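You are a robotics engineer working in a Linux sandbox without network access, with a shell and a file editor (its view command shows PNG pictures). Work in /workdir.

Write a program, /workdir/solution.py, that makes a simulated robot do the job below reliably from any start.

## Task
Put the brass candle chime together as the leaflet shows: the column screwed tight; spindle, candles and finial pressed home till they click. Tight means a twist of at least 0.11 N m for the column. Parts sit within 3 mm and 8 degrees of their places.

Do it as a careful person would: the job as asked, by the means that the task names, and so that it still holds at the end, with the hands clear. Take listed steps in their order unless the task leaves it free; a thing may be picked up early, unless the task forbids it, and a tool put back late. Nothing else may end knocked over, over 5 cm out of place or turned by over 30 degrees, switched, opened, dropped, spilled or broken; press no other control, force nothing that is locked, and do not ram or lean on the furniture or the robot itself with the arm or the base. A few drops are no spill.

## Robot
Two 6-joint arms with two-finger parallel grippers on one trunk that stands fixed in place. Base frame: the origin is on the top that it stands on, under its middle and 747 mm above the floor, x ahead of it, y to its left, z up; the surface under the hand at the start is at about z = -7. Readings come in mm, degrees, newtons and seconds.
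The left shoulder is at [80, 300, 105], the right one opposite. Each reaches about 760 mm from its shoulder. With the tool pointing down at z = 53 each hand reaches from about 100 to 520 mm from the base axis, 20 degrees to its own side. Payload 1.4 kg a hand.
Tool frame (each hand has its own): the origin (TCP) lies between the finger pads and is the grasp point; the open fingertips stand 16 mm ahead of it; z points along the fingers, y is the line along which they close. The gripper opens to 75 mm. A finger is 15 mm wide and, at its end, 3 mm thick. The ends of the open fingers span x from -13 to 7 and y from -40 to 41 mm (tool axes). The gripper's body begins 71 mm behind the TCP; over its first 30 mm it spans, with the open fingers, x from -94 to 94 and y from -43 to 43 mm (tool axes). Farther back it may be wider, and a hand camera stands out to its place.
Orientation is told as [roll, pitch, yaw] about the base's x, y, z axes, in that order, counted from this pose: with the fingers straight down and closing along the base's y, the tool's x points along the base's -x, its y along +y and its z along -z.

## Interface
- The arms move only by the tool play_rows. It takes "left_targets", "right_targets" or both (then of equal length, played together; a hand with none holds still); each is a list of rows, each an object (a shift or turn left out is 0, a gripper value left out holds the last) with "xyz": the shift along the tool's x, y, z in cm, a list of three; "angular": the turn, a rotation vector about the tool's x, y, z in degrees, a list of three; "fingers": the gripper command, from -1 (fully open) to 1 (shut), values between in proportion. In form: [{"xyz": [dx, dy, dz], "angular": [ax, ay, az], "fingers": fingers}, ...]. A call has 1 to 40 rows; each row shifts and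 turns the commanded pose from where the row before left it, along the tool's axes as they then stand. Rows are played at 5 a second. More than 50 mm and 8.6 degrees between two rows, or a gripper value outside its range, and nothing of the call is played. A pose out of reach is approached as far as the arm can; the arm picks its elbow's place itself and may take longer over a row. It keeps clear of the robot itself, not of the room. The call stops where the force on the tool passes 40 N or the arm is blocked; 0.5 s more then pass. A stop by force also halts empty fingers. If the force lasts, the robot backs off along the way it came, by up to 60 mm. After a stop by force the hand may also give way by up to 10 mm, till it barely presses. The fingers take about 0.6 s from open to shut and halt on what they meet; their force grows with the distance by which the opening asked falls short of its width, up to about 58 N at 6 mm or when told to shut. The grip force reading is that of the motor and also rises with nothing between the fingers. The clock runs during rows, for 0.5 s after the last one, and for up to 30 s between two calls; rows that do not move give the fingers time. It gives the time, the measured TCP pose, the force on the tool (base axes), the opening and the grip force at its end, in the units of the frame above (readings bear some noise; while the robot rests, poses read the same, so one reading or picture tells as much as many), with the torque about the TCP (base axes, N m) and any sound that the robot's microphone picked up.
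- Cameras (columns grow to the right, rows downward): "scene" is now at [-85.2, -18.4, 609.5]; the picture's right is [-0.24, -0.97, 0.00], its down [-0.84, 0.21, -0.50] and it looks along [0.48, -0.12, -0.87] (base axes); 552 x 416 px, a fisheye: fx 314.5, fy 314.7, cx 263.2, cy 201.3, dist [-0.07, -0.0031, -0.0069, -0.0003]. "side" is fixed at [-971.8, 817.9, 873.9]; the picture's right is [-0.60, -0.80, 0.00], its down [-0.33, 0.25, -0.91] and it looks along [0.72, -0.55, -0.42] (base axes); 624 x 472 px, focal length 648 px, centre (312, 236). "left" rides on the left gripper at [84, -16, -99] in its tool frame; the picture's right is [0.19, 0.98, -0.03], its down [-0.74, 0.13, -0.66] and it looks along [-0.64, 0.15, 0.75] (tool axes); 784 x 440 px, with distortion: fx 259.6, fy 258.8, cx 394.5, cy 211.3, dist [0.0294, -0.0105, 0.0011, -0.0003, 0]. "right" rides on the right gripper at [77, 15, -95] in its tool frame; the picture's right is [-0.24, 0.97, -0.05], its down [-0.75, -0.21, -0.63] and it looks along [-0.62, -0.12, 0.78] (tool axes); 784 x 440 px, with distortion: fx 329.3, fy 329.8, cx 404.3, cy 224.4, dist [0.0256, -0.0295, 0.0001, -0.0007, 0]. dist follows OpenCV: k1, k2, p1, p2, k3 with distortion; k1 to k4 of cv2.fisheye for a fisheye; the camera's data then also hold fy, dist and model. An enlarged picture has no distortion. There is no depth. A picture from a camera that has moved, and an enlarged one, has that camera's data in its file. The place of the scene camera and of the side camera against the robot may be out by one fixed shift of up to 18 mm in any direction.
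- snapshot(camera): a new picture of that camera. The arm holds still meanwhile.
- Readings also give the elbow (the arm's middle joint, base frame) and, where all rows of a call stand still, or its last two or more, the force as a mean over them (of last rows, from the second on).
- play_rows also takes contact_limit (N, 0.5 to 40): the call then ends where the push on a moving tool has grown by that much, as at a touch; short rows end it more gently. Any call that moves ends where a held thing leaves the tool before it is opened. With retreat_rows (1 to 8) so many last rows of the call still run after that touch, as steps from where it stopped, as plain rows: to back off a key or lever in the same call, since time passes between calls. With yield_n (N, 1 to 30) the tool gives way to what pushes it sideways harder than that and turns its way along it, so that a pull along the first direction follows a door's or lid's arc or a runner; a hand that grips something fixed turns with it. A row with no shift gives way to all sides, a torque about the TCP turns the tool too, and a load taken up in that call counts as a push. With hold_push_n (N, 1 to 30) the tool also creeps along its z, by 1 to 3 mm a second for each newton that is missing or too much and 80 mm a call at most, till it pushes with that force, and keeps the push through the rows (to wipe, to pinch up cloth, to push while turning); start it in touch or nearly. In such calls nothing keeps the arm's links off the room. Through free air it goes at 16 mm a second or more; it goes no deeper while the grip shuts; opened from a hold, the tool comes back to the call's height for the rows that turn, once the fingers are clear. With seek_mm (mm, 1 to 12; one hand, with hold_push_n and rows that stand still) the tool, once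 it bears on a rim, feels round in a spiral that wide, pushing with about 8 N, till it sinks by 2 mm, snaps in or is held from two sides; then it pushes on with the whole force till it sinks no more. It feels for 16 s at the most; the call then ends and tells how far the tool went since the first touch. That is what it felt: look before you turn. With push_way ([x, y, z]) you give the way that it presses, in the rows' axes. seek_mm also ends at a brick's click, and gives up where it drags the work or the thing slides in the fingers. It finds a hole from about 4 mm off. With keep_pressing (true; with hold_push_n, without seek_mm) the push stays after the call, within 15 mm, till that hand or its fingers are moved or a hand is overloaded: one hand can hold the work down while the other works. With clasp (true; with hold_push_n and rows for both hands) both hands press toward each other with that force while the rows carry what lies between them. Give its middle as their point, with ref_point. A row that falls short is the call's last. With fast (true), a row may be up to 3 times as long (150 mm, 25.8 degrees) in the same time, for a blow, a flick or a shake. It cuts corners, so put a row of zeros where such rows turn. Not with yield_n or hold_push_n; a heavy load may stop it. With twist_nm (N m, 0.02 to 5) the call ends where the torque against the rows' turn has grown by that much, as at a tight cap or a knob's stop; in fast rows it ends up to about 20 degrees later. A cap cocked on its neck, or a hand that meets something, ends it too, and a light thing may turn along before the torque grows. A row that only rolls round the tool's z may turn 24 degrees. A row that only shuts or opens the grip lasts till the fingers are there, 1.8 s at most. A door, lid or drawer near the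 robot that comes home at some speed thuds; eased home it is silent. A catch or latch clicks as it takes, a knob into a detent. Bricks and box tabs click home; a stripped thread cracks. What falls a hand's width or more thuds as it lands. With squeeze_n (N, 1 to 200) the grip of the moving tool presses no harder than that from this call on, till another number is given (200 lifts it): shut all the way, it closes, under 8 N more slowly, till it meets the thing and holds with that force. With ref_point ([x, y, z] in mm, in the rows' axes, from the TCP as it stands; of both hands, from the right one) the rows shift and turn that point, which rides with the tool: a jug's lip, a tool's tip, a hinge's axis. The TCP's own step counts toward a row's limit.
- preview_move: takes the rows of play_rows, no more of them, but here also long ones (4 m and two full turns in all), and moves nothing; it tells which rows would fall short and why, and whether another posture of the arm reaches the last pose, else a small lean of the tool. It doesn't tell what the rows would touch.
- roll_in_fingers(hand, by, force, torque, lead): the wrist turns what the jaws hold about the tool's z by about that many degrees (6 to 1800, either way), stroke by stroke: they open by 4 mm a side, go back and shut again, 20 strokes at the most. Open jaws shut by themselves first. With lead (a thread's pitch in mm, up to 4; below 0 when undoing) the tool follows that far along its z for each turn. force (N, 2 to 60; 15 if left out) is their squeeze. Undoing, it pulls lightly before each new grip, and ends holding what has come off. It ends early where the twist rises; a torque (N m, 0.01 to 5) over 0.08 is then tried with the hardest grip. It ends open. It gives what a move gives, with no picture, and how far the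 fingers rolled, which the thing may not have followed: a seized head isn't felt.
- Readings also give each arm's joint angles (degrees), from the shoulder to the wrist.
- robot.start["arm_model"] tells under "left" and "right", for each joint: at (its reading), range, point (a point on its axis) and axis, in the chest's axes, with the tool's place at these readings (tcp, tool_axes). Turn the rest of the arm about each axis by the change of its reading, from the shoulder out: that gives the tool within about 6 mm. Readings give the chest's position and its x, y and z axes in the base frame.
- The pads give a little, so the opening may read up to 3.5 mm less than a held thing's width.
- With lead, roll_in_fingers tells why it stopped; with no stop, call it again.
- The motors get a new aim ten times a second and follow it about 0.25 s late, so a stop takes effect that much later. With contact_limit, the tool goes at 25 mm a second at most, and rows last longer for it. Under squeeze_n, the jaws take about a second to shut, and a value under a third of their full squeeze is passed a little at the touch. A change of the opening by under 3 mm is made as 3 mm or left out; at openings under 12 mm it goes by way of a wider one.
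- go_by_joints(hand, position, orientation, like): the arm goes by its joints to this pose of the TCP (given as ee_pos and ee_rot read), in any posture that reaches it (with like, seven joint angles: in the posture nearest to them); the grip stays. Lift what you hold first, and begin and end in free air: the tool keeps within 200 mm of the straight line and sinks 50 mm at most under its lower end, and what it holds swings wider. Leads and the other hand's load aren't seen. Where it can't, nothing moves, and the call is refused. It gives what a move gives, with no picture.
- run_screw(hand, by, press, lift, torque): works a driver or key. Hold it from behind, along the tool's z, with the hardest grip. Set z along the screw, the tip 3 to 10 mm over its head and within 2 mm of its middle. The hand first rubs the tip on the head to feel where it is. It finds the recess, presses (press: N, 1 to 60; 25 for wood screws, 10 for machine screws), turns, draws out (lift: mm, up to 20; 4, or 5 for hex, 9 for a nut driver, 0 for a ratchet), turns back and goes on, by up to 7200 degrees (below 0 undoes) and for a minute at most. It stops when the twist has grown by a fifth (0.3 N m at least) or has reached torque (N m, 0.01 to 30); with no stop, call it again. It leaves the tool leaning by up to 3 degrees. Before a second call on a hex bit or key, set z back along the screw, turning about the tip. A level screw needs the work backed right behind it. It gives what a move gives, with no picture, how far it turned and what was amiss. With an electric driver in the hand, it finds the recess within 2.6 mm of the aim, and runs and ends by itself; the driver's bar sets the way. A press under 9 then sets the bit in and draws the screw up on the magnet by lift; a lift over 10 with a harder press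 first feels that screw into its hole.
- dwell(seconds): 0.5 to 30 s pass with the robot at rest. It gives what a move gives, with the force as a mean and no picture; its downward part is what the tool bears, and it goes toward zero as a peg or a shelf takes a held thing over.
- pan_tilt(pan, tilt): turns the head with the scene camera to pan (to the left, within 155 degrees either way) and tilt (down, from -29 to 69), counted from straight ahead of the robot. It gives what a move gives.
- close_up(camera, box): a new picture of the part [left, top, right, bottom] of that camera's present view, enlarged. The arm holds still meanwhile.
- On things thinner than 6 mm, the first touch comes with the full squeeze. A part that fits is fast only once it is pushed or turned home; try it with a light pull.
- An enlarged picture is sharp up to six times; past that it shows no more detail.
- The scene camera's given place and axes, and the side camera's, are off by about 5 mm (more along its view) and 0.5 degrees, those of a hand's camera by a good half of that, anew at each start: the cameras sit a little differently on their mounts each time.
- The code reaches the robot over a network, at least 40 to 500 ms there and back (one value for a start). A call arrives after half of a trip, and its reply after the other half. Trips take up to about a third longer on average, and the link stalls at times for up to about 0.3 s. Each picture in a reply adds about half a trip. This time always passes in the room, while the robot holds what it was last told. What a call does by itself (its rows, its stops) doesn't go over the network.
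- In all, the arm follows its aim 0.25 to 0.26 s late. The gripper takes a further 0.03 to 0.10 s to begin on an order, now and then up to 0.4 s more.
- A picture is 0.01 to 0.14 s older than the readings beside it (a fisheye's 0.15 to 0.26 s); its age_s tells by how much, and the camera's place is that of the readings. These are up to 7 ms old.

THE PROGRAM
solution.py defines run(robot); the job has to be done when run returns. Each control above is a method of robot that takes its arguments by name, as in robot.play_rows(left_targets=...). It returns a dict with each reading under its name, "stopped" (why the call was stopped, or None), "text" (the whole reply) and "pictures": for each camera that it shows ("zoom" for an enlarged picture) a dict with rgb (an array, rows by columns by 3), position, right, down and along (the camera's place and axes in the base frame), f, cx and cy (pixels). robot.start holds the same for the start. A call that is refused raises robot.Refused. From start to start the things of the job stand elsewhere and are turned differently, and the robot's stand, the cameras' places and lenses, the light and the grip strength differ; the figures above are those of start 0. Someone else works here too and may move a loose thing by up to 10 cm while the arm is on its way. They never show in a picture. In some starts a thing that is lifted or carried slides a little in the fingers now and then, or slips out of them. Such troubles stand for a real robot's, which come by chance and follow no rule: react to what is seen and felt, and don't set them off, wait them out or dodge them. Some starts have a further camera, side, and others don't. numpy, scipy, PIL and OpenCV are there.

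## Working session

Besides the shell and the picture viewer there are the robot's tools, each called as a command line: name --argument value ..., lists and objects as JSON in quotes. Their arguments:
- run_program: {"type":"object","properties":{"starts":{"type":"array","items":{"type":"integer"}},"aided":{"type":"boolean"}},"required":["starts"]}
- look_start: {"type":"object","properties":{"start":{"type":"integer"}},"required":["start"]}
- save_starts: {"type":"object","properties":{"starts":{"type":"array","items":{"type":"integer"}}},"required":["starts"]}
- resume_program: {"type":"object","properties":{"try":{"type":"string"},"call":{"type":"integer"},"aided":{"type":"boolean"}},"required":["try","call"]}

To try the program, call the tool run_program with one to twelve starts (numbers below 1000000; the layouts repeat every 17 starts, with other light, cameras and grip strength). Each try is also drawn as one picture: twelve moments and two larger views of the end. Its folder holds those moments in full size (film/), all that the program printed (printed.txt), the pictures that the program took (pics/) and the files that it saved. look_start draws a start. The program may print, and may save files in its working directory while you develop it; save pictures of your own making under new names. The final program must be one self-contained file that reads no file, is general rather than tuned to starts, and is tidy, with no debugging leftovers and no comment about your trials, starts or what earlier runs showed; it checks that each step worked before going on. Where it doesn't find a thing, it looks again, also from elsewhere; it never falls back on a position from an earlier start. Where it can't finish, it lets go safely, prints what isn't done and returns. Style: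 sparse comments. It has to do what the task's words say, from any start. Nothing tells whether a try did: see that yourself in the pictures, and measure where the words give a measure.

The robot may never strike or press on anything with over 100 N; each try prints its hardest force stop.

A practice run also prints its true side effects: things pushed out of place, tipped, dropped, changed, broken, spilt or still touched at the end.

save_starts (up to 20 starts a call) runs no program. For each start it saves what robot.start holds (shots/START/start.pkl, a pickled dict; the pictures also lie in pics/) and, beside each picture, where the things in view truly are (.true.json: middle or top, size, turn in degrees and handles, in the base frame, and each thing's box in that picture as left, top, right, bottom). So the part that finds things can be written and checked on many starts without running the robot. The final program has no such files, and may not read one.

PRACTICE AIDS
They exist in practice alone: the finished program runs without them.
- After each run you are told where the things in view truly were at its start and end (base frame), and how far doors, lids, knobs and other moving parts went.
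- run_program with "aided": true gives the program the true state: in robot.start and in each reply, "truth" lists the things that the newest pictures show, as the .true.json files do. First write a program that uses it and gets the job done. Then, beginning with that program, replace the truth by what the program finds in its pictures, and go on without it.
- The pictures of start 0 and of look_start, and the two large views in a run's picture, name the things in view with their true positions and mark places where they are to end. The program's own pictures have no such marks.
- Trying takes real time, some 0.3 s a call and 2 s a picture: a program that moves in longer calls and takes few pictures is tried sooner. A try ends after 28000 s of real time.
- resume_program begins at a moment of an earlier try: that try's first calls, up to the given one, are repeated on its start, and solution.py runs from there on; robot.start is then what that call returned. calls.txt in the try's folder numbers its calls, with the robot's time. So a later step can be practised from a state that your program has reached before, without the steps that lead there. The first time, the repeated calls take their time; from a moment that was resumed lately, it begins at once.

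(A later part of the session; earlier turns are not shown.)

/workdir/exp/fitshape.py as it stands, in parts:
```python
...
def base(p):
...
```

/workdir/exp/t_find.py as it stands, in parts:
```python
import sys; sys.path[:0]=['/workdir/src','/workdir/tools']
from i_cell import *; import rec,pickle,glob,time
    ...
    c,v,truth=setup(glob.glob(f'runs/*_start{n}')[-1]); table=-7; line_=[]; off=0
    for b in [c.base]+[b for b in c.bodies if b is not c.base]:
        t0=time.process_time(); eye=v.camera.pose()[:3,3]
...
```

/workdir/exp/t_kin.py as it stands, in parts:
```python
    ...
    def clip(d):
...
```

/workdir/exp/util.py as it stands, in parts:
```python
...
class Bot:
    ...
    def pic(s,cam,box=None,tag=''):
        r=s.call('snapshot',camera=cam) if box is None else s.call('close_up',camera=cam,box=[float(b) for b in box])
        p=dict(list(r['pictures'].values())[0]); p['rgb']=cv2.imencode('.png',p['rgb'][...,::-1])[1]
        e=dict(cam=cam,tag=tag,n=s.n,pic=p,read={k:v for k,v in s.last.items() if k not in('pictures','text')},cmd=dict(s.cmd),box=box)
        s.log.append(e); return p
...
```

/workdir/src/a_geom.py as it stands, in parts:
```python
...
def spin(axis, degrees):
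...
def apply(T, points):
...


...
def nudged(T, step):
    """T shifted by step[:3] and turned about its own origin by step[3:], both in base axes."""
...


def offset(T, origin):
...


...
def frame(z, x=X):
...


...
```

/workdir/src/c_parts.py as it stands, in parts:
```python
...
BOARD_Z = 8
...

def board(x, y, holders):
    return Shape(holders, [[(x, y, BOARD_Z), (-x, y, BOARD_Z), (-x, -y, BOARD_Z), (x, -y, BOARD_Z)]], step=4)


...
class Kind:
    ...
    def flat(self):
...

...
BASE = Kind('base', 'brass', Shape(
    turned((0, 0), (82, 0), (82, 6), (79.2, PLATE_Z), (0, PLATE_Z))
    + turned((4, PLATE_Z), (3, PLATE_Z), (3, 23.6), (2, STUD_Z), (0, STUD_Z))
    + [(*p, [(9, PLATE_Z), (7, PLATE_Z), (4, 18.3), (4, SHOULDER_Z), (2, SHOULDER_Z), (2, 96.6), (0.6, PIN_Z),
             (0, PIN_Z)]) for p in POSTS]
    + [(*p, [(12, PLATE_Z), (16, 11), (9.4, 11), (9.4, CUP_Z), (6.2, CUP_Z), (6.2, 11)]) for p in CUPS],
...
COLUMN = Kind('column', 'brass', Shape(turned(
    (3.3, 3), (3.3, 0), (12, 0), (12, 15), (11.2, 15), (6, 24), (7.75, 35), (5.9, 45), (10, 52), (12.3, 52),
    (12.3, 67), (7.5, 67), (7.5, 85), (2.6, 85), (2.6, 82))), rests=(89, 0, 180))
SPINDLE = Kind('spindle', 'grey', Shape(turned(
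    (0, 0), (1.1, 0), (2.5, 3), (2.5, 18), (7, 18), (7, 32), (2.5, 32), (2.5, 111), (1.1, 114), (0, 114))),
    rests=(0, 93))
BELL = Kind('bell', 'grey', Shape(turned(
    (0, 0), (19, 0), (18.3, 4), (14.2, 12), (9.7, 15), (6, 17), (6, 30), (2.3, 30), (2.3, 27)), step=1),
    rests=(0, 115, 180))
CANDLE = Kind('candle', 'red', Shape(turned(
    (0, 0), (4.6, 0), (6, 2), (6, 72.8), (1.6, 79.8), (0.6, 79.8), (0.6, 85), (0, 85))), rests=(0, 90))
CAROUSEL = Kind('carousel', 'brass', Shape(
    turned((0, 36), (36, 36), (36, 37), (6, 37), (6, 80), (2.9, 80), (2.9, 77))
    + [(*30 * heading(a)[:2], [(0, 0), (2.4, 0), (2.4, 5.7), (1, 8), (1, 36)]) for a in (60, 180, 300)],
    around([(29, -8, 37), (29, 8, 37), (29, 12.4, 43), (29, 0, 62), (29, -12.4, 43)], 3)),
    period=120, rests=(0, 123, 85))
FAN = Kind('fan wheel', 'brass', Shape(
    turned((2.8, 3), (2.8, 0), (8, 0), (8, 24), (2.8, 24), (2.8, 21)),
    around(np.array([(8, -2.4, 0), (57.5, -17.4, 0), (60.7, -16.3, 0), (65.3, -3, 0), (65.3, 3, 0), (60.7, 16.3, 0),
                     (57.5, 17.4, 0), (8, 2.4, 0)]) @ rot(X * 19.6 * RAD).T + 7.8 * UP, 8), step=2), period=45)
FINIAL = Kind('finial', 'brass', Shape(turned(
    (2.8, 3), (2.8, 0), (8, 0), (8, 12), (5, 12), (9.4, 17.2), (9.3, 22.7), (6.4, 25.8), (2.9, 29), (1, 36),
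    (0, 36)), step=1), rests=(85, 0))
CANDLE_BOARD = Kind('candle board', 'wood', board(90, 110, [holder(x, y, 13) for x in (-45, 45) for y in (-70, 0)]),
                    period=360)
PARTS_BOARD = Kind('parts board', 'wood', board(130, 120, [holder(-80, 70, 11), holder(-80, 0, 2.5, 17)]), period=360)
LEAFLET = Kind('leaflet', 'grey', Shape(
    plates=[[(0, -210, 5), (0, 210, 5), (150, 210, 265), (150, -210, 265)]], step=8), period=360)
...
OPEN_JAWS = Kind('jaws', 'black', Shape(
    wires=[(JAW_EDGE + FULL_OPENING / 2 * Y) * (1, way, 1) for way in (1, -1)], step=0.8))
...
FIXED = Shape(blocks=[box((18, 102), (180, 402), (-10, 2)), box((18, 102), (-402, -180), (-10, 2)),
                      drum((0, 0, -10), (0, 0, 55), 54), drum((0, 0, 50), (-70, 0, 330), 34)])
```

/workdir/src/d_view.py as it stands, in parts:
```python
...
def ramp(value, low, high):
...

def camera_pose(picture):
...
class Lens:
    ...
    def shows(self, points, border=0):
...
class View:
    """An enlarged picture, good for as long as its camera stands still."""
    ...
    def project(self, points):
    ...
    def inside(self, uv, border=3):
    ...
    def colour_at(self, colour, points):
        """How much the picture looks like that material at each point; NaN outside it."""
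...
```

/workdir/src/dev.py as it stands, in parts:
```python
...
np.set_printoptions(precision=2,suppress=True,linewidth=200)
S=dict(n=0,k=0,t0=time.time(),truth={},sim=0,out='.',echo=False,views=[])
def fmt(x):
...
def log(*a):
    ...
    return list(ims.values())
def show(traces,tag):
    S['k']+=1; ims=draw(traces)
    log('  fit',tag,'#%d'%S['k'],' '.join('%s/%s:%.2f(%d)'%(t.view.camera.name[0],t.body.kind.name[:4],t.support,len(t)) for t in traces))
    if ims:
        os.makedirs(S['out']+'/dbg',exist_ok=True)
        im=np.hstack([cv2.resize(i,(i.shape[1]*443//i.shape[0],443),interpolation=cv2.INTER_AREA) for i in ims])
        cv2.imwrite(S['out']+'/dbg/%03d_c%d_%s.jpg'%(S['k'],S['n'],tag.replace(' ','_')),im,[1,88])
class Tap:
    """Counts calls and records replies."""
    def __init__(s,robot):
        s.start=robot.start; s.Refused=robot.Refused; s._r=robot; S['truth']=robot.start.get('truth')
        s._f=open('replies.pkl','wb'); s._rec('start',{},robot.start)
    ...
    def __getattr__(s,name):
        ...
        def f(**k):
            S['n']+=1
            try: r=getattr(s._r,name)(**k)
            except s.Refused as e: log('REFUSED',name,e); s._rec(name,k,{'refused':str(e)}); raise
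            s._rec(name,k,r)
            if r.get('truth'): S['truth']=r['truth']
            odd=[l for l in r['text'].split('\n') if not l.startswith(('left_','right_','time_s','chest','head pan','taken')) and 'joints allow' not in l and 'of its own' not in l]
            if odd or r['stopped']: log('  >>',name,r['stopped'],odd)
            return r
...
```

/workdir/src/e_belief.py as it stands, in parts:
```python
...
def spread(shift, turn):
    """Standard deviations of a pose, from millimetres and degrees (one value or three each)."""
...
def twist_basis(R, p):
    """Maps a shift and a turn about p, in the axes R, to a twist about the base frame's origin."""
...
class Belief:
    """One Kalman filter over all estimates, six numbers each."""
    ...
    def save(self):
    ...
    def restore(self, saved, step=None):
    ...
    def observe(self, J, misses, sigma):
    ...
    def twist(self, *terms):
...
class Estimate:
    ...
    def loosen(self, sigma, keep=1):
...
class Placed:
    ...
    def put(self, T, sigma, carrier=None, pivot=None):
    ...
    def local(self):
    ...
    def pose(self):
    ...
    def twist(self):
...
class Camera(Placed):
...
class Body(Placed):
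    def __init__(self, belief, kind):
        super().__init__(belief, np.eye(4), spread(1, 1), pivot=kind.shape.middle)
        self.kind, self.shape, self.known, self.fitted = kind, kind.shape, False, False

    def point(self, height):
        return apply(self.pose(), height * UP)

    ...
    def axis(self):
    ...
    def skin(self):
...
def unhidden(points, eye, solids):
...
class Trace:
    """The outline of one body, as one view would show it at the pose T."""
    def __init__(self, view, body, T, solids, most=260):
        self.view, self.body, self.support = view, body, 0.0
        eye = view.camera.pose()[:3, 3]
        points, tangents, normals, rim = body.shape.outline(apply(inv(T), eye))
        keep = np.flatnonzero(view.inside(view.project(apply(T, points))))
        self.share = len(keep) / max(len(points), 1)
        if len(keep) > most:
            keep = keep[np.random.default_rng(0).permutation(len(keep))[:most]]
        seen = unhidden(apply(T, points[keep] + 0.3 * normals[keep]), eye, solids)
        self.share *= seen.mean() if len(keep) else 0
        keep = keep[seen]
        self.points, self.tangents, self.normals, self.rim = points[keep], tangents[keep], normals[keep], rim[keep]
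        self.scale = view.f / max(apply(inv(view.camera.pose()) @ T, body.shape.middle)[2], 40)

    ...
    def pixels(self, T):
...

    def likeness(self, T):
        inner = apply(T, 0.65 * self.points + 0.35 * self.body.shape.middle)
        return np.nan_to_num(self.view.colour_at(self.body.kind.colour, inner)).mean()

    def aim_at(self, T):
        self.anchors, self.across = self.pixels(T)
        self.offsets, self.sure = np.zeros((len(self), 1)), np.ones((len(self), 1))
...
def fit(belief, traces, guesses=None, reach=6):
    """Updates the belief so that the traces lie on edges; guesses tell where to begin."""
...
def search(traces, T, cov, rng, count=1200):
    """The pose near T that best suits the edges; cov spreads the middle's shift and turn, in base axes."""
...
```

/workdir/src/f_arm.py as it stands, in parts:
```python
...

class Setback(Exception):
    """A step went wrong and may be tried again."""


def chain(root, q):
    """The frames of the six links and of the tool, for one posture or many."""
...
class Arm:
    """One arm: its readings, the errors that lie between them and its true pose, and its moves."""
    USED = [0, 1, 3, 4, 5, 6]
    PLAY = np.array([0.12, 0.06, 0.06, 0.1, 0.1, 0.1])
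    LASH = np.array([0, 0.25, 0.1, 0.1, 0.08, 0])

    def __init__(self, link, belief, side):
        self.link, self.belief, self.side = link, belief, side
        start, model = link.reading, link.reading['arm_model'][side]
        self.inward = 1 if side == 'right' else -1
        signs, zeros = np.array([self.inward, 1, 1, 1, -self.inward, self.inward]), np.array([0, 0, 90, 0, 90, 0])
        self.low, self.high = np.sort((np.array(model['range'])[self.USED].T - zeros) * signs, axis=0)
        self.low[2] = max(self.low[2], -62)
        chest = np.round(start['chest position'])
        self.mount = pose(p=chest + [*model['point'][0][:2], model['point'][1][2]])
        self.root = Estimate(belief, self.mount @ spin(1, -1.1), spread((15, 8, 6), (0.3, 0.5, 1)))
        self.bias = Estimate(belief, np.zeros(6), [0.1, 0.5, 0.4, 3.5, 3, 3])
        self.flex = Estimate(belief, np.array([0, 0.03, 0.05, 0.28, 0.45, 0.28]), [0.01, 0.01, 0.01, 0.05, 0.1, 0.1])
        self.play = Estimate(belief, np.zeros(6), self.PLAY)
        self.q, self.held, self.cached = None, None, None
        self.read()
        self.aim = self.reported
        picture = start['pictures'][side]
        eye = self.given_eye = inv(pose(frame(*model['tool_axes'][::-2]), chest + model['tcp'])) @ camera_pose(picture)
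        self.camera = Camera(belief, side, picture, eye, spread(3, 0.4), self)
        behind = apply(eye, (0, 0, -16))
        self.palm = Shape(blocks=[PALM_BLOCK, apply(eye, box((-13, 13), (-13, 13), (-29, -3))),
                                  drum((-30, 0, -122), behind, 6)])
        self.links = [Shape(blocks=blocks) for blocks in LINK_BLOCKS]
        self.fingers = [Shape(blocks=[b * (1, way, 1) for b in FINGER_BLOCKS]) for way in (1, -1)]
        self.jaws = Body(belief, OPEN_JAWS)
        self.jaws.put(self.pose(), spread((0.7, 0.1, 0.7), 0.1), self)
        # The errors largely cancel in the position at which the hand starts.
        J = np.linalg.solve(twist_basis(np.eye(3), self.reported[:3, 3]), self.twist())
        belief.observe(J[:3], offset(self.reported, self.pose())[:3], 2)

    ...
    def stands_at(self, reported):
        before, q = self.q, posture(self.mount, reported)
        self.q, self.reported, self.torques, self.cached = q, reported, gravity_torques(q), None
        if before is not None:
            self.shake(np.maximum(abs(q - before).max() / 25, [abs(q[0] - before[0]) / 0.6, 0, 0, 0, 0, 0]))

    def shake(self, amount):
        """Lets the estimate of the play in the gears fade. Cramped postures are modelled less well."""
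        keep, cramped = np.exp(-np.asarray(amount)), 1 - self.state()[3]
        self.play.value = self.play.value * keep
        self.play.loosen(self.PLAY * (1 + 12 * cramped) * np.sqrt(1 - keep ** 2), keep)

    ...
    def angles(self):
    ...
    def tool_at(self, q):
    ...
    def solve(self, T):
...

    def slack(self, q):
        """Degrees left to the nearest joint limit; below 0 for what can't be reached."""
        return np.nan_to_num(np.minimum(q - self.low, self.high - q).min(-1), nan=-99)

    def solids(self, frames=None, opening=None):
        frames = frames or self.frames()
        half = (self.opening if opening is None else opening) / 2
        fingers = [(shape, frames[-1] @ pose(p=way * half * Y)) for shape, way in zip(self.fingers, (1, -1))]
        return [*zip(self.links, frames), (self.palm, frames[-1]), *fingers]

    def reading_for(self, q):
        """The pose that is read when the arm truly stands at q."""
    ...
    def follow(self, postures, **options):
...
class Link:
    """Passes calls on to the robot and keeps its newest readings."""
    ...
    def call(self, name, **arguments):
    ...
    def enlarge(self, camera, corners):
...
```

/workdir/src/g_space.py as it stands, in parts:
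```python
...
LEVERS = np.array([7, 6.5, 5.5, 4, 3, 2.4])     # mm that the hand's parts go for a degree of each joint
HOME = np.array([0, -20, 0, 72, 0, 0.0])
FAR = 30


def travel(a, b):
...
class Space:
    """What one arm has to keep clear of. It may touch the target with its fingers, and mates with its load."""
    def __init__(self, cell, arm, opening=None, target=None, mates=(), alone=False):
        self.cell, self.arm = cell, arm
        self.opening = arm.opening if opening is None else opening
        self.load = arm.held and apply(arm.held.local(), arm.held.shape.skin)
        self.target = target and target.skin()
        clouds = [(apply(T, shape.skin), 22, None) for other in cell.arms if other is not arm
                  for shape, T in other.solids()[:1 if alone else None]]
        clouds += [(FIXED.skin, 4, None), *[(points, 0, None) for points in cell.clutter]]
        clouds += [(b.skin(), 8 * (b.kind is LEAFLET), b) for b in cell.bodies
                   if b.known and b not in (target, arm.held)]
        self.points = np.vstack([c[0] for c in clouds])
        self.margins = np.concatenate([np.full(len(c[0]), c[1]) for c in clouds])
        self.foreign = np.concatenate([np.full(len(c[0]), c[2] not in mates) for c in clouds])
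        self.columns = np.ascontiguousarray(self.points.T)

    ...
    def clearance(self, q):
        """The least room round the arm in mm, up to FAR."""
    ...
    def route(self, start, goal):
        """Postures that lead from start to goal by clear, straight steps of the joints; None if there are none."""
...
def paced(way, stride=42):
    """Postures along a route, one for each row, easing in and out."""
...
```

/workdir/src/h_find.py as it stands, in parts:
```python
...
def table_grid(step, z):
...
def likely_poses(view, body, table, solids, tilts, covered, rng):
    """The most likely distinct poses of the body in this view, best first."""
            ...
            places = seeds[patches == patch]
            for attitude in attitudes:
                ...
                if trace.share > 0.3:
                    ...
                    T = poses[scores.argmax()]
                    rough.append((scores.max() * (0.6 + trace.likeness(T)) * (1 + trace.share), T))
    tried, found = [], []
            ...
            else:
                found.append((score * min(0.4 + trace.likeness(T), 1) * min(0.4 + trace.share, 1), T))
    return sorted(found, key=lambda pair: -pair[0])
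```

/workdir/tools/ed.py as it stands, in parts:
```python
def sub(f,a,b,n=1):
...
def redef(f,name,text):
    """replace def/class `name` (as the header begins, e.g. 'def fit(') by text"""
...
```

```bash
cd /workdir; python3 - <<'E'
import sys; sys.path.insert(0,'tools')
from ed import *
redef('c_parts.py','def board(','''def board(x, y, holders):
    return Shape(holders, wires=[box((x, -x), (y, -y), [BOARD_Z])[[0, 1, 3, 2, 0]]], step=4)''')
redef('e_belief.py','def likeness(','''    def likeness(self, T):
        """How well the picture has the body's colour within the outline and lacks it outside."""
        middle = self.body.shape.middle
        rings = [middle + size * (self.points - middle) for size in (0.65, 1.8)]
        inner, outer = np.nan_to_num(self.view.colour_at(self.body.kind.colour, apply(T, rings))).mean(1)
        return inner * (1 - 0.9 * outer)''')
sub('e_belief.py',"        self.kind, self.shape, self.known, self.fitted = kind, kind.shape, False, False\n",'''        self.kind, self.shape, self.found, self.riders = kind, kind.shape, False, []

    @property
    def fitted(self):
        return isinstance(self.carrier, Body)

    @property
    def known(self):
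        return self.carrier.found if self.fitted else self.found
''')
sub('e_belief.py',"        seen = unhidden(apply(T, points[keep] + 0.3 * normals[keep]), eye, solids)\n","        solids = [*solids, *((rider.shape, T @ rider.local()) for rider in body.riders)]\n        seen = unhidden(apply(T, points[keep] + 0.3 * normals[keep]), eye, solids)\n")
sub('h_find.py',"(0.6 + trace.likeness(T))","(0.4 + trace.likeness(T))")
sub('h_find.py',"min(0.4 + trace.likeness(T), 1)","min(0.45 + trace.likeness(T), 1)")
sub('f_arm.py',"PLAY = np.array([0.12, 0.06, 0.06, 0.1, 0.1, 0.1])","PLAY = np.array([0.2, 0.2, 0.25, 0.3, 0.25, 0.2])")
sub('f_arm.py',"(1 + 12 * cramped)","(1 + 5 * cramped)")
sub('f_arm.py',"np.maximum(abs(q - before).max() / 25, [abs(q[0] - before[0]) / 0.6, 0, 0, 0, 0, 0])","abs(q - before).max() / 50 + np.eye(6)[0] * min(abs(q - before)[0], 0.5)")
redef('f_arm.py','def slack(','''    def slack(self, q):
        """Degrees left to the nearest joint limit, true or read; below 0 for what can't be reached."""
        error = self.angles() - self.q
        left = np.minimum(q - self.low - np.maximum(error, 0), self.high + np.minimum(error, 0) - q)
        return np.nan_to_num(left.min(-1), nan=-99)

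    def awkward(self, q):
        """A cost for postures that are cramped, stretched or near a limit."""
        wrist = norm(chain(self.mount, q)[4][..., :2, 3] - self.mount[:2, 3], axis=-1)
        return (3 * ramp(wrist, 190, 60) + 2 * ramp(q[..., 2], -25, -62) + ramp(self.slack(q), 8, 1)
                + 2 * ramp(abs(q[..., 4]), 55, 90))''')
sub('g_space.py',"[(FIXED.skin, 4, None), *[(points, 0, None) for points in cell.clutter]]","[(FIXED.skin, 4, None), (cell.clutter, 0, None)]")
E
cat > src/i_cell.py <<'E'
from h_find import *  # DEV
import dev  # DEV


# ---------------------------------------------------------------- the workplace: looking and moving about

class Cell:
    def __init__(self, robot):
        self.link, self.belief, self.rng = Link(robot), Belief(), np.random.default_rng(1)
        self.arms = self.link.arms = [Arm(self.link, self.belief, side) for side in ('left', 'right')]
        self.bodies = [Body(self.belief, kind) for kind in (
            BASE, LEAFLET, PARTS_BOARD, CANDLE_BOARD, FAN, CAROUSEL, COLUMN, *[CANDLE] * 4, FINIAL, BELL, BELL, SPINDLE)]
        self.base, self.boards = self.bodies[0], self.bodies[2:4]
        self.base.put(pose(p=(300, 0, -7)), spread(100, 0))
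        self.clutter = np.zeros((0, 3))
        self.link.call('pan_tilt', pan=0, tilt=55)
        picture = self.link.call('snapshot', camera='scene')['pictures']['scene']
        self.head = Camera(self.belief, 'scene', picture, camera_pose(picture), spread(10, 0.6))

    def all(self, kind):
        return [b for b in self.bodies if b.kind is kind]

    def other(self, arm):
        return self.arms[arm is self.arms[0]]

    def table(self):
        return self.base.point(0)[2]

    def floor(self, points):
        """The height of the table or board under each point."""
        height = np.zeros(len(points))
        for b in self.boards:
            if b.known:
                height[(abs(apply(inv(b.pose()), points)[:, :2]) < b.shape.cage[-1, :2] + 2).all(1)] = BOARD_Z
        return self.table() + height

    def solids(self, but=(), arms=None):
        found = [(b.shape, b.pose()) for b in self.bodies if b.known and b not in but]
        return found + [s for arm in (self.arms if arms is None else arms) for s in arm.solids()] + [(FIXED, pose())]

    def doubt(self, body, other, point=None):
        """Covariance of the body's shift (of its middle, or at the point) and turn against the other."""
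        basis = twist_basis(np.eye(3), body.middle() if point is None else point)
        J = np.linalg.solve(basis, body.twist() - other.twist())
        return J @ self.belief.cov @ J.T

    def go(self, arm, q, **allowed):
        way = Space(self, arm, **allowed).route(arm.angles(), q)
        if way is None:
            raise Setback(f'no clear way for the {arm.side} arm')
        arm.follow([*paced(way), q])

    def park(self, arm):
        if travel(arm.angles(), arm.parked) > 40:
            self.go(arm, arm.parked)

    def rise(self):
        for arm in self.arms:
            T = arm.pose()
            way = arm.solve(np.array([T, nudged(T, np.r_[0, 0, 50, 0, -14 * RAD, 0])]))
            arm.follow(paced([*way, HOME, arm.parked]))

    def viewpoints(self, arm, middle, near, far, low, high, count=8000):
        """Random postures whose camera sees the middle past the fingers, with the ways from it to the camera."""
        def draw(a, b):
            return self.rng.uniform(a, b, count)
        outward = spin(2, draw(0, 360)) @ spin(1, 90 - draw(low, high))
        eyes = outward @ spin(0, 180) @ spin(2, draw(0, 360)) @ spin(1, draw(-30, 30)) @ spin(0, draw(-22, -4))
        eyes[:, :3, 3] = middle + outward[:, :3, 2] * draw(near, far)[:, None]
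        q = arm.solve(eyes @ inv(arm.camera.local()))
        good = (arm.slack(q) > 5) & (abs(q[:, 4]) < 65)
        return q[good], eyes[good, :3, 3] - middle

    def high_viewpoints(self, arm, *where):
        postures = self.viewpoints(arm, *where, 16000)[0]
        return postures[arm.tool_at(postures)[:, 2, 3] > self.table() + 160]

    def sees(self, arm, q, points, but=()):
        """The share of the points that the arm's camera would see from the posture q."""
        frames = chain(arm.mount, q)
        eye = frames[-1] @ arm.camera.local()
        shown = arm.camera.lens.shows(apply(inv(eye), points), 12)
        return (shown & unhidden(points, eye[:3, 3], self.solids(but, [self.other(arm)]) + arm.solids(frames))).mean()

    def go_to_best(self, arm, postures, costs, test):
        """Takes a cheap posture that is clear, passes the test and can be got to."""
        space, failures = Space(self, arm), 0
        ranks = np.unique((np.linspace(0, 1, 400, endpoint=False) ** 2 * len(costs)).astype(int))[:len(costs)]
        for q in postures[np.argsort(costs)[ranks]]:
            if failures < 3 and space.clearance(q) > 22 and test(q):
                if way := space.route(arm.angles(), q):
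                    arm.follow([*paced(way), q])
                    return True
                failures += 1
        return False

    def trace(self, view, body, T):
        solids = [] if body.kind is OPEN_JAWS else self.solids([body, *body.riders])
        trace = Trace(view, body, T, solids)
        return trace if len(trace) >= 20 else None

    def look(self, camera, body, *others):
        points = np.vstack([b.skin() for b in (body, *others)])
        return self.link.view(camera, points, 6 + 2 * math.sqrt(self.doubt(body, camera).diagonal()[:3].max()))

    def sight(self, body, view, least=0.55, widest=9):
        """Fits a body whose place is roughly known. True if it is there, False if not, None if it is out of sight."""
        trace = view and self.trace(view, body, body.pose())
        if not trace or trace.share < 0.15:
            return None
        doubt = self.doubt(body, view.camera) + np.diag(spread(0.7, 0.2 + 0.1 * body.kind.lean) ** 2)
        saved, expected, clear, T = self.belief.save(), body.pose(), trace.share > 0.55, body.pose()
        for widen in (1, 3, 9):
            if widen <= widest:
                T = search([trace], T, widen * doubt, self.rng, 1000 * widen)[0]
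                trace = self.trace(view, body, T) or trace
                # An unlikely miss loosens the belief rather than bending it.
                miss = apply(T, body.shape.middle) - apply(expected, body.shape.middle)
                surprise = ramp(math.sqrt(miss @ np.linalg.solve(doubt[:3, :3], miss)), 2.5, 6)
                if not body.fitted:
                    body.estimate.loosen(surprise * body.freedom(4))
                if view.camera.carrier:
                    view.camera.carrier.play.loosen(2 * surprise * Arm.PLAY)
                fit(self.belief, [trace], {body: T})
                dev.show([trace], 'sight', miss, np.sqrt(doubt.diagonal()[:3]), surprise, trace.share)  # DEV
                if trace.support >= least:
                    return True
                self.belief.restore(saved)
        return False if clear else None

    def candidates(self, body, view, tilts, anywhere=False):
        eye, table = view.camera.pose()[:3, 3], self.table()
        cover = self.solids([b for b in self.bodies if anywhere and b.kind is not body.kind
                             or b.kind.colour != body.kind.colour and b.kind is not LEAFLET])

        def covered(points):
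            return ~unhidden(eye + (points - eye) * (table - eye[2]) / (points[:, 2:] - eye[2]), eye, cover)

        return likely_poses(view, body, table, self.solids([body]), tilts, covered, self.rng)

    def identify(self, body, view, anywhere=False):
        """Finds the body afresh in a close view, however it lies there."""
        saved, carrier, body.found = self.belief.save(), body.carrier, False
        for score, T in self.candidates(body, view, body.kind.rests, anywhere)[:2]:
            trace = self.trace(view, body, T)
            twins = [b for b in self.all(body.kind) if b.known and norm(b.middle() - apply(T, b.shape.middle)) < 9]
            if trace and not twins:
                self.set_down(body, T)
                fit(self.belief, [trace], {body: T})
                dev.show([trace], 'identify', score, trace.likeness(body.pose()), trace.share, dev.off(body))  # DEV
                if trace.support > 0.62 and trace.likeness(body.pose()) > 0.1 and trace.share > 0.45:
                    body.found = True
                    return True
                self.belief.restore(saved)
                body.carrier = carrier
        return False

    def set_down(self, body, T):
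        """Believes the body to rest at about T."""
        if body is self.base:
            body.estimate.value = T @ pose(p=body.pivot + (0, 0, self.table() - T[2, 3]))
            body.estimate.value[:3, :3] = frame(UP, T[:3, 0])
            body.estimate.loosen(body.freedom(40), keep=(0, 0, 1, 1, 1, 0))
            return
        if body.kind.flat:
            T = pose(frame(UP, T[:3, 0]), T[:3, 3])
        body.put(T, spread(40, (body.kind.lean, body.kind.lean, 20)))
        gap = body.point(0)[2] - self.table()
        if not body.kind.flat:
            gap = body.skin()[:, 2].min() - self.floor(body.middle()[None])[0]
        J = np.linalg.solve(twist_basis(np.eye(3), body.middle()), body.twist() - self.base.twist())
        self.belief.observe(J[2:3], [-gap], 0.3 if body.kind.flat else 4)

    def find_missing(self, view, anywhere=False):
        for body in self.bodies:
            tried = []
            tilts = body.kind.rests[:1 if view.camera is self.head and not anywhere else None]
            for score, T in [] if body.known or body.fitted else self.candidates(body, view, tilts, anywhere):
                middle = apply(T, body.shape.middle)
                if score > 0.3 and len(tried) < 3 and all(norm(middle - p) > 0.5 * body.shape.radius for p in tried):
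                    tried.append(middle)
                    dev.log('candidate', body.kind.name, score, middle)  # DEV
                    close = view if body.kind.shape.radius > 140 else self.link.view(
                        view.camera, apply(T, body.shape.skin), 14)
                    if close and self.identify(body, close, anywhere):
                        break

    def check(self, view, bodies):
        """Forgets those of the bodies that the view shows to be gone; True if there are none."""
        gone = False
        for body in [b for b in bodies if b.known and not b.carrier]:
            saved = self.belief.save()
            if self.sight(body, view, widest=1) is False:
                body.found = self.sight(body, self.look(view.camera, body)) is not False
                gone |= not body.found
            else:
                self.belief.restore(saved)
        return not gone

    def panorama(self):
        """One sharp picture of the whole table, joined from the head's enlarged ones."""
        f, (left, top, right, bottom) = 800, (-1.02, -0.6, 1.02, 0.44)
        centre = -f * np.array([left, top])
        rgb = np.zeros((round(f * (bottom - top)), round(f * (right - left)), 3), np.uint8)
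        for xs, ys in [((-0.6, 0.6), (top, 0))] + [((x - 0.34, x + 0.34), (-0.24, 0.42)) for x in (-0.66, 0.66, 0)]:
            uv = self.head.lens.pixels(box(np.linspace(*xs, 5), np.linspace(*ys, 5), [1]))
            tile = self.link.enlarge(self.head, np.clip([uv.min(0), uv.max(0)], 0, self.head.lens.size - 1).ravel())
            warp = np.column_stack([np.eye(2) * f / tile.f, centre - tile.centre * f / tile.f])
            cv2.warpAffine(tile.rgb, warp, rgb.shape[1::-1], rgb, cv2.INTER_CUBIC, cv2.BORDER_TRANSPARENT)
        return View(self.head, rgb, f, centre)

    def wide_views(self):
        """The head's view, then the hands' views of one part of the table after another."""
        for arm in self.arms:
            self.park(arm)
        yield (view := self.panorama())
        grid = table_grid(30, self.table() + 15).reshape(-1, 3)
        grid = grid[(grid[:, 0] > 20) & (grid[:, 0] < 580) & (abs(grid[:, 1]) < 640)]
        unseen = np.ones(len(grid))
        while True:
            eye = view.camera.pose()[:3, 3]
            unseen[view.inside(view.project(grid), 20) & unhidden(grid, eye, self.solids(self.all(LEAFLET)))] *= 0.1
            missing = next(b for b in self.bodies if not b.known)
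            board = self.boards[missing.kind in (CANDLE, BELL)]
            clue = missing.middle() if missing.middle().any() else board.middle()
            weights = unseen * np.exp(-norm(grid - clue, axis=1) / 200)
            spot = max(grid[::3], key=lambda p: weights[norm(grid - p, axis=1) < 140].sum())
            unseen[norm(grid - spot, axis=1) < 140] *= 0.4
            arm = self.arms[int(spot[1] < 0)]
            postures, marks = self.high_viewpoints(arm, spot, 300, 420, 50, 90), spot + ring(110, 0, 16)
            self.park(self.other(arm))
            costs = travel(postures, arm.angles()) + 200 * arm.awkward(postures)
            dev.log('sweep', missing.kind.name, spot)  # DEV
            if any(self.go_to_best(arm, postures, costs, lambda q: self.sees(arm, q, marks, self.bodies) > share)
                   for share in (0.9, 0.6)):
                yield (view := self.link.view(arm.camera, marks, 90))

    def survey(self, *needed):
        """Brings the map of the table up to date."""
        patches = []
        for count, view in enumerate(self.wide_views()):
            self.check(view, self.bodies)
            self.find_missing(view, anywhere=count > 2)
            grid = table_grid(12, self.table() + 20)
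            cloth = np.nan_to_num(view.colour_at('brass', grid) + view.colour_at('red', grid)) > 0.5
            patches.append((grid[ndimage.binary_opening(cloth, np.ones((4, 4)))], view.camera.pose()[:3, 3]))
            if all(b.known for b in (self.bodies if count < 6 else needed)) or count == 14:
                break
        if not all(b.known for b in needed):
            raise Setback('not found: ' + ', '.join(b.kind.name for b in needed if not b.known))
        if all(b.known for b in self.bodies):
            parts = cKDTree(np.vstack([b.skin() for b in self.bodies]))
            cloth = np.vstack([points[unhidden(points, eye, self.solids(arms=()))] for points, eye in patches])
            self.clutter = thinned(np.vstack([self.clutter, cloth[parts.query(cloth)[0] > 35] + 15 * UP]), 12)

    def calibrate(self, arm):
        """Learns the arm's errors by looking at the base from postures that differ widely."""
        postures = self.high_viewpoints(arm, self.base.point(25), 190, 400, 28, 85)
        marks, visited, sightings, prior = self.base.skin()[::25], [], [], self.belief.save()
        while len(sightings) < 7 and len(visited) < len(sightings) + 2:
            costs = 0.05 * travel(postures, arm.angles()) + 40 * arm.awkward(postures)
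            if visited:
                costs -= norm((postures[:, None] - visited) * (1.5, 1, 1, 1, 1, 0.7), axis=2).min(1)
            if not self.go_to_best(arm, postures, costs, lambda q: self.sees(arm, q, marks, [self.base]) > 0.8):
                break
            visited.append(arm.angles())
            for body in [self.base] if sightings else [arm.jaws, self.base]:
                if self.sight(body, view := self.look(arm.camera, body), 0.6):
                    sightings.append((arm.reported, body, view))
        self.park(arm)
        if not self.check(self.look(self.head, self.base), [self.base]) or len(sightings) < 5:
            self.belief.restore(prior)
            raise Setback(f'the {arm.side} camera could not be tied to the base')
        # A second pass starts near the answer, where the filter's linear model holds.
        self.belief.cov, now = prior[1], arm.reported
        for reported, body, view in sightings:
            arm.stands_at(reported)
            self.sight(body, view, 0.6)
        arm.stands_at(now)
        arm.calibrated = True
E
python3 - <<'E'
import sys; sys.path.insert(0,'/workdir/tools')
from ed import *
sub('g_space.py',"HOME = np.array([0, -20, 0, 72, 0, 0.0])\n","")
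sub('f_arm.py',"class Setback(","HOME = np.array([0, -20, 0, 72, 0, 0.0])\n\n\nclass Setback(")
sub('f_arm.py',"        self.q, self.held, self.cached = None, None, None\n","        self.q, self.held, self.cached, self.calibrated = None, None, None, False\n        self.parked = HOME + (-80 * self.inward, 10, 0, 0, 0, 0)\n")
redef('dev.py','def show(','''def off(body):
    """believed middle minus the nearest true one"""
    T=[t for t in S['all'] if t['name'].endswith(body.kind.name)]
    if not T: return '?'
    t=min(T,key=lambda t:np.linalg.norm(body.middle()-t['centre']))
    return 'off %s tilt %.0f/%d'%((body.middle()-t['centre']).round(1),np.degrees(np.arccos(np.clip(body.axis()[2],-1,1))),t['tilt'])
def note(truth):
    if not truth: return
    S['truth']=truth; keep=[]
    for t in S['all']:
        same=[u for u in truth if u['name']==t['name']]
        most={'chime candle':4,'bell':2}.get(t['name'],1)
        if len(same)+sum(u['name']==t['name'] for u in keep)<most and all(np.linalg.norm(np.subtract(u['centre'],t['centre']))>5 for u in same): keep.append(t)
    S['all']=list(truth)+keep
def show(traces,tag,*more):
    S['k']+=1; t=traces[0]; wide=t.scale*t.body.shape.radius<70 or t.view.size[0]>800
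    if wide and tag=='sight' and t.support>.55: return
    log(' ',tag,'#%d'%S['k'],'%s/%s:%.2f(%d)'%(t.view.camera.name[0],t.body.kind.name[:4]+t.body.kind.name[7:8],t.support,len(t)),*[m.round(1) if isinstance(m,np.ndarray) else m for m in more])
    os.makedirs(S['out']+'/dbg',exist_ok=True)
    cv2.imwrite(S['out']+'/dbg/%04d.jpg'%S['k'],draw(traces)[0],[1,85])''')
sub('dev.py',"views=[])","views=[],all=[])")
sub('dev.py',"S['truth']=robot.start.get('truth')","note(robot.start.get('truth'))")
sub('dev.py',"if r.get('truth'): S['truth']=r['truth']","note(r.get('truth'))")
E
cat > solution.py <<'E'
import sys,pickle; sys.path.insert(0,'/workdir/src')
from i_cell import *
def run(robot):
    c=Cell(dev.Tap(robot)); c.rise()
    for k in range(4):
        try:
            if not c.base.known: c.find_missing(c.panorama())
            for a in c.arms:
                if not a.calibrated: c.calibrate(a)
            break
        except Setback as e: dev.log('SETBACK',e)
    for a in c.arms: dev.log(a.side,'root',offset(a.root.value,a.mount)/spread(1,1),'bias',a.bias.value)
    c.survey(c.base)
    for b in c.bodies: dev.log('END',b.kind.name,b.known,dev.off(b))
    pickle.dump(dict(saved=c.belief.save(),found=[b.found for b in c.bodies],clutter=c.clutter),open('world.pkl','wb'))
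E
sed -i 's/for b in \[c.base\]+\[b for b in c.bodies if b is not c.base\]/for b in c.bodies/' exp/t_find.py; python3 exp/t_find.py 23 26 28 30 32 | cut -c 100-
```

```text
Traceback (most recent call last):
  File "/workdir/exp/t_find.py", line 25, in <module>
    b.put(G[0],spread(20,(b.kind.lean,b.kind.lean,5))); tr=[Trace(v,b,G[0],c.solids(c.boards))]; fit(c.belief,tr); b.known=True
                                                                                                                   ^^^^^^^
AttributeError: property 'known' of 'Body' object has no setter
```

```bash
cd /workdir; python3 - <<'E'
import sys; sys.path.insert(0,'/workdir/tools')
from ed import *
sub('e_belief.py',"    def point(self, height):",'''    def freedom(self, shift):
        """Standard deviations for a slip of about that many millimetres; what is flat stays flat."""
        sigma = spread(shift, shift / self.shape.radius / RAD)
        return sigma * (1, 1, 0, 0, 0, 1) if self.kind.flat else sigma

    def point(self, height):''')
sub('/workdir/exp/t_find.py','b.known=True','b.found=True')
E
python3 exp/t_find.py 23 26 28 30 32 | cut -c 100-
```

```text
2s; car ----|0.73 0.2s; col ----|0.53 0.7s; can 0.70|- 0.1s; can 0.60|0.34 0.1s; can 0.38|0.48 0.1s; can ----|0.35 0.0s; fin 0.24|0.66 0.6s; bel ----|0.75 0.3s; bel ----|0.77 0.2s; spi ----|0.70 0.4s
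3s; car ----|0.27 0.4s; col 0.57|0.46 0.9s; can 0.73|0.69 0.1s; can 0.75|0.55 0.1s; can 0.74|0.50 0.1s; can 0.72|0.64 0.1s; fin 0.57|0.41 0.7s; bel 0.71|0.27 0.5s; bel 0.62|0.29 0.6s; spi 0.62|0.72 0.6s
4s; car 0.64|0.30 0.6s; col 0.58|0.34 1.3s; can 0.79|0.68 0.1s; can 0.79|0.72 0.1s; can 0.71|0.57 0.1s; can 0.73|0.64 0.1s; fin 0.57|0.42 1.0s; bel 0.68|0.26 0.8s; bel 0.62|0.22 0.8s; spi 0.38|0.59 0.7s
3s; car 0.68|0.26 0.4s; col 0.54|0.41 1.0s; can 0.81|0.77 0.1s; can 0.84|0.79 0.1s; can ----|0.76 0.1s; can ----|0.75 0.1s; fin 0.61|0.40 0.7s; bel 0.68|0.30 0.2s; bel 0.57|0.30 0.3s; spi 0.60|0.56 0.2s
3s; car 0.76|0.26 0.3s; col 0.44|0.46 0.7s; can 0.79|0.69 0.1s; can 0.80|0.72 0.1s; can 0.78|0.12 0.0s; can 0.73|0.21 0.0s; fin 0.65|0.41 0.5s; bel 0.72|0.25 0.4s; bel 0.59|0.32 0.4s; spi ----|0.68 0.4s
```

run_program --starts '[24,29,32,23]' --aided true

```text
start 24: the program ran to its end; ended at 150 s after 67 calls; force stops 0; side effects: none; picture: runs/011_start24/film.png
truly, at the start (base frame, mm): chime base middle [226.0, -95.0, 48.0], turned 70.0 degrees; boat carousel middle [178.0, -472.0, 46.0], turned 70.0 degrees; fan wheel middle [312.0, -436.0, 18.0], turned -25.0 degrees; bell middle [119.0, 82.0, 13.0], turned -171.0 degrees; bell middle [364.0, -185.0, 13.0], turned -152.0 degrees; column middle [356.0, -278.0, 16.0], turned 4.0 degrees; spindle middle [318.0, -302.0, 63.0], turned -90.0 degrees; finial middle [83.0, -452.0, 7.0], turned -167.0 degrees; chime candle middle [227.0, 134.0, 48.0], turned 153.0 degrees; chime candle middle [285.0, 162.0, 48.0], turned 168.0 degrees; chime candle middle [201.0, 61.0, 48.0], turned 63.0 degrees; chime candle middle [282.0, 71.0, 48.0], turned -16.0 degrees; leaflet middle [521.0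, -144.0, 130.0], turned -93.0 degrees; brass parts board middle [242.0, -381.0, 10.0], turned -90.0 degrees; candle board middle [275.0, 100.0, 10.0], turned -95.0 degrees; yellow napkin middle [294.0, 532.0, 13.0], its own corners [[182.0, 586.0, 2.0], [211.0, 496.0, -2.0], [342.0, 431.0, 1.0], [330.0, 586.0, 2.0]], 33% lying open
truly, at the end (base frame, mm): chime base middle [226.0, -95.0, 48.0], turned 70.0 degrees; boat carousel middle [178.0, -472.0, 46.0], turned 70.0 degrees; fan wheel middle [312.0, -436.0, 18.0], turned -25.0 degrees; bell middle [119.0, 82.0, 13.0], turned -171.0 degrees; bell middle [364.0, -185.0, 13.0], turned -152.0 degrees; column middle [356.0, -278.0, 16.0], turned 4.0 degrees; spindle middle [318.0, -302.0, 63.0], turned -90.0 degrees; finial middle [83.0, -452.0, 7.0], turned -167.0 degrees; chime candle middle [227.0, 134.0, 48.0], turned 153.0 degrees; chime candle middle [285.0, 162.0, 48.0], turned 168.0 degrees; chime candle middle [201.0, 61.0, 48.0], turned 63.0 degrees; chime candle middle [282.0, 71.0, 48.0], turned -16.0 degrees; brass parts board middle [242.0, -381.0, 10.0], turned -90.0 degrees; yellow napkin middle [294.0, 532.0, 13.0], its own corners [[182.0, 586.0, 2.0], [211.0, 496.0, -2.0], [342.0, 431.0, 1.0], [330.0, 586.0, 2.0]], 33% lying open; orange t-shirt middle [92.0, -771.0, 33.0], its own corners (two of the hem, then the upper outer ends) [[46.0, -773.0, 1.0], [86.0, -782.0, -1.0], [132.0, -846.0, -1.0], [79.0, -667.0, -1.0]], the middle of its top edge [146.0, -760.0, 4.0], 20% lying open

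start 29: the program ran to its end; ended at 178 s after 65 calls; force stops 0; side effects: none; picture: runs/011_start29/film.png
truly, at the start (base frame, mm): chime base middle [397.0, -108.0, 44.0], turned -95.0 degrees; boat carousel middle [125.0, -452.0, 20.0], turned -79.0 degrees; fan wheel middle [393.0, -435.0, 14.0], turned -136.0 degrees; bell middle [385.0, 307.0, 9.0], turned -25.0 degrees; bell middle [470.0, 37.0, 9.0], turned -35.0 degrees; column middle [213.0, -170.0, 6.0], turned 22.0 degrees; spindle middle [421.0, -292.0, 59.0], turned -93.0 degrees; finial middle [175.0, -267.0, 3.0], turned -94.0 degrees; chime candle middle [282.0, 211.0, 44.0], turned 43.0 degrees; chime candle middle [342.0, 211.0, 44.0], turned 19.0 degrees; chime candle middle [244.0, 142.0, 44.0], turned -115.0 degrees; chime candle middle [298.0, 105.0, 44.0], turned -31.0 degrees; brass parts board middle [342.0, -368.0, 6.0], turned -93.0 degrees; candle board middle [334.0, 146.0, 6.0], turned -108.0 degrees; yellow napkin middle [344.0, 546.0, 9.0], its own corners [[229.0, 593.0, -2.0], [264.0, 505.0, -6.0], [400.0, 449.0, -3.0], [377.0, 603.0, -2.0]], 33% lying open; leaflet middle [616.0, -100.0, 126.0], turned -92.0 degrees
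truly, at the end (base frame, mm): chime base middle [397.0, -108.0, 44.0], turned -95.0 degrees; boat carousel middle [125.0, -452.0, 20.0], turned -79.0 degrees; fan wheel middle [393.0, -435.0, 14.0], turned -136.0 degrees; bell middle [385.0, 307.0, 9.0], turned -25.0 degrees; bell middle [470.0, 37.0, 9.0], turned -35.0 degrees; column middle [213.0, -170.0, 6.0], turned 22.0 degrees; spindle middle [421.0, -292.0, 59.0], turned -93.0 degrees; finial middle [175.0, -267.0, 3.0], turned -94.0 degrees; chime candle middle [282.0, 211.0, 44.0], turned 43.0 degrees; chime candle middle [342.0, 211.0, 44.0], turned 19.0 degrees; chime candle middle [244.0, 142.0, 44.0], turned -115.0 degrees; chime candle middle [298.0, 105.0, 44.0], turned -31.0 degrees; yellow napkin middle [344.0, 546.0, 9.0], its own corners [[229.0, 593.0, -2.0], [264.0, 505.0, -6.0], [400.0, 449.0, -3.0], [377.0, 603.0, -2.0]], 33% lying open; brass parts board middle [342.0, -368.0, 6.0], turned -93.0 degrees; orange t-shirt middle [235.0, -767.0, 29.0], its own corners (two of the hem, then the upper outer ends) [[189.0, -773.0, -3.0], [230.0, -779.0, -5.0], [280.0, -839.0, -5.0], [214.0, -665.0, -5.0]], the middle of its top edge [288.0, -753.0, 0.0], 20% lying open

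start 32: the program ran to its end; ended at 151 s after 60 calls; force stops 0; side effects: none; picture: runs/011_start32/film.png
truly, at the start (base frame, mm): chime base middle [346.0, 51.0, 45.0], turned -97.0 degrees; boat carousel middle [148.0, -188.0, 38.0], turned 118.0 degrees; fan wheel middle [318.0, -265.0, 15.0], turned 45.0 degrees; bell middle [459.0, 304.0, 18.0], turned -71.0 degrees; bell middle [476.0, 145.0, 10.0], turned 173.0 degrees; column middle [111.0, -13.0, 8.0], turned 175.0 degrees; spindle middle [369.0, -150.0, 60.0], turned -105.0 degrees; finial middle [289.0, -42.0, 5.0], turned 169.0 degrees; chime candle middle [298.0, 335.0, 46.0], turned 154.0 degrees; chime candle middle [362.0, 326.0, 46.0], turned 174.0 degrees; chime candle middle [263.0, 252.0, 46.0], turned 102.0 degrees; chime candle middle [327.0, 224.0, 46.0], turned 131.0 degrees; candle board middle [345.0, 266.0, 7.0], turned -113.0 degrees; brass parts board middle [276.0, -209.0, 7.0], turned -105.0 degrees; leaflet middle [599.0, 45.0, 128.0], turned -99.0 degrees; orange t-shirt middle [104.0, -574.0, 30.0], its own corners (two of the hem, then the upper outer ends) [[58.0, -572.0, -2.0], [97.0, -586.0, -4.0], [137.0, -653.0, -4.0], [102.0, -470.0, -4.0]], the middle of its top edge [159.0, -570.0, 2.0], 20% lying open
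truly, at the end (base frame, mm): chime base middle [346.0, 51.0, 45.0], turned -97.0 degrees; boat carousel middle [148.0, -188.0, 38.0], turned 118.0 degrees; fan wheel middle [318.0, -265.0, 15.0], turned 45.0 degrees; bell middle [459.0, 304.0, 18.0], turned -71.0 degrees; bell middle [476.0, 145.0, 10.0], turned 173.0 degrees; column middle [111.0, -13.0, 8.0], turned 175.0 degrees; spindle middle [369.0, -150.0, 60.0], turned -105.0 degrees; finial middle [289.0, -42.0, 5.0], turned 169.0 degrees; chime candle middle [298.0, 335.0, 46.0], turned 154.0 degrees; chime candle middle [362.0, 326.0, 46.0], turned 174.0 degrees; chime candle middle [263.0, 252.0, 46.0], turned 102.0 degrees; chime candle middle [327.0, 224.0, 46.0], turned 131.0 degrees; orange t-shirt middle [104.0, -574.0, 30.0], its own corners (two of the hem, then the upper outer ends) [[58.0, -572.0, -2.0], [97.0, -586.0, -4.0], [137.0, -653.0, -4.0], [102.0, -470.0, -4.0]], the middle of its top edge [159.0, -570.0, 2.0], 20% lying open; yellow napkin middle [439.0, 700.0, 11.0], its own corners [[334.0, 766.0, -1.0], [353.0, 673.0, -4.0], [477.0, 595.0, -2.0], [481.0, 751.0, -1.0]], 33% lying open

start 23: the program ran to its end; ended at 139 s after 63 calls; force stops 0; side effects: none; picture: runs/011_start23/film.png
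truly, at the start (base frame, mm): chime base middle [343.0, 39.0, 41.0], turned -85.0 degrees; boat carousel middle [168.0, -93.0, 31.0], turned 157.0 degrees; fan wheel middle [420.0, -307.0, 11.0], turned 98.0 degrees; bell middle [214.0, 386.0, 6.0], turned -151.0 degrees; bell middle [381.0, 146.0, 12.0], turned 27.0 degrees; column middle [455.0, -86.0, 3.0], turned -140.0 degrees; spindle middle [423.0, -184.0, 56.0], turned -77.0 degrees; finial middle [289.0, -294.0, 8.0], turned 101.0 degrees; chime candle middle [248.0, 278.0, 42.0], turned -94.0 degrees; chime candle middle [311.0, 263.0, 42.0], turned 35.0 degrees; chime candle middle [256.0, 188.0, 42.0], turned 143.0 degrees; chime candle middle [311.0, 183.0, 42.0], turned -148.0 degrees; brass parts board middle [368.0, -279.0, 3.0], turned -77.0 degrees; candle board middle [322.0, 240.0, 3.0], turned -85.0 degrees; leaflet middle [564.0, 81.0, 124.0], turned -84.0 degrees; yellow napkin middle [281.0, 656.0, 7.0], its own corners [[163.0, 693.0, -5.0], [204.0, 608.0, -8.0], [344.0, 563.0, -6.0], [309.0, 715.0, -5.0]], 33% lying open
truly, at the end (base frame, mm): chime base middle [343.0, 39.0, 41.0], turned -85.0 degrees; boat carousel middle [168.0, -93.0, 31.0], turned 157.0 degrees; fan wheel middle [420.0, -307.0, 11.0], turned 98.0 degrees; bell middle [214.0, 386.0, 6.0], turned -151.0 degrees; bell middle [381.0, 146.0, 12.0], turned 27.0 degrees; column middle [455.0, -86.0, 3.0], turned -140.0 degrees; spindle middle [423.0, -184.0, 56.0], turned -77.0 degrees; finial middle [289.0, -294.0, 8.0], turned 101.0 degrees; chime candle middle [248.0, 278.0, 42.0], turned -94.0 degrees; chime candle middle [311.0, 263.0, 42.0], turned 35.0 degrees; chime candle middle [256.0, 188.0, 42.0],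 turned 143.0 degrees; chime candle middle [311.0, 183.0, 42.0], turned -148.0 degrees; orange t-shirt middle [275.0, -662.0, 26.0], its own corners (two of the hem, then the upper outer ends) [[230.0, -671.0, -6.0], [271.0, -675.0, -8.0], [327.0, -730.0, -8.0], [247.0, -562.0, -8.0]], the middle of its top edge [327.0, -644.0, -2.0], 20% lying open; candle board middle [322.0, 240.0, 3.0], turned -85.0 degrees; leaflet middle [564.0, 81.0, 124.0], turned -84.0 degrees; yellow napkin middle [281.0, 656.0, 7.0], its own corners [[163.0, 693.0, -5.0], [204.0, 608.0, -8.0], [344.0, 563.0, -6.0], [309.0, 715.0, -5.0]], 33% lying open
```

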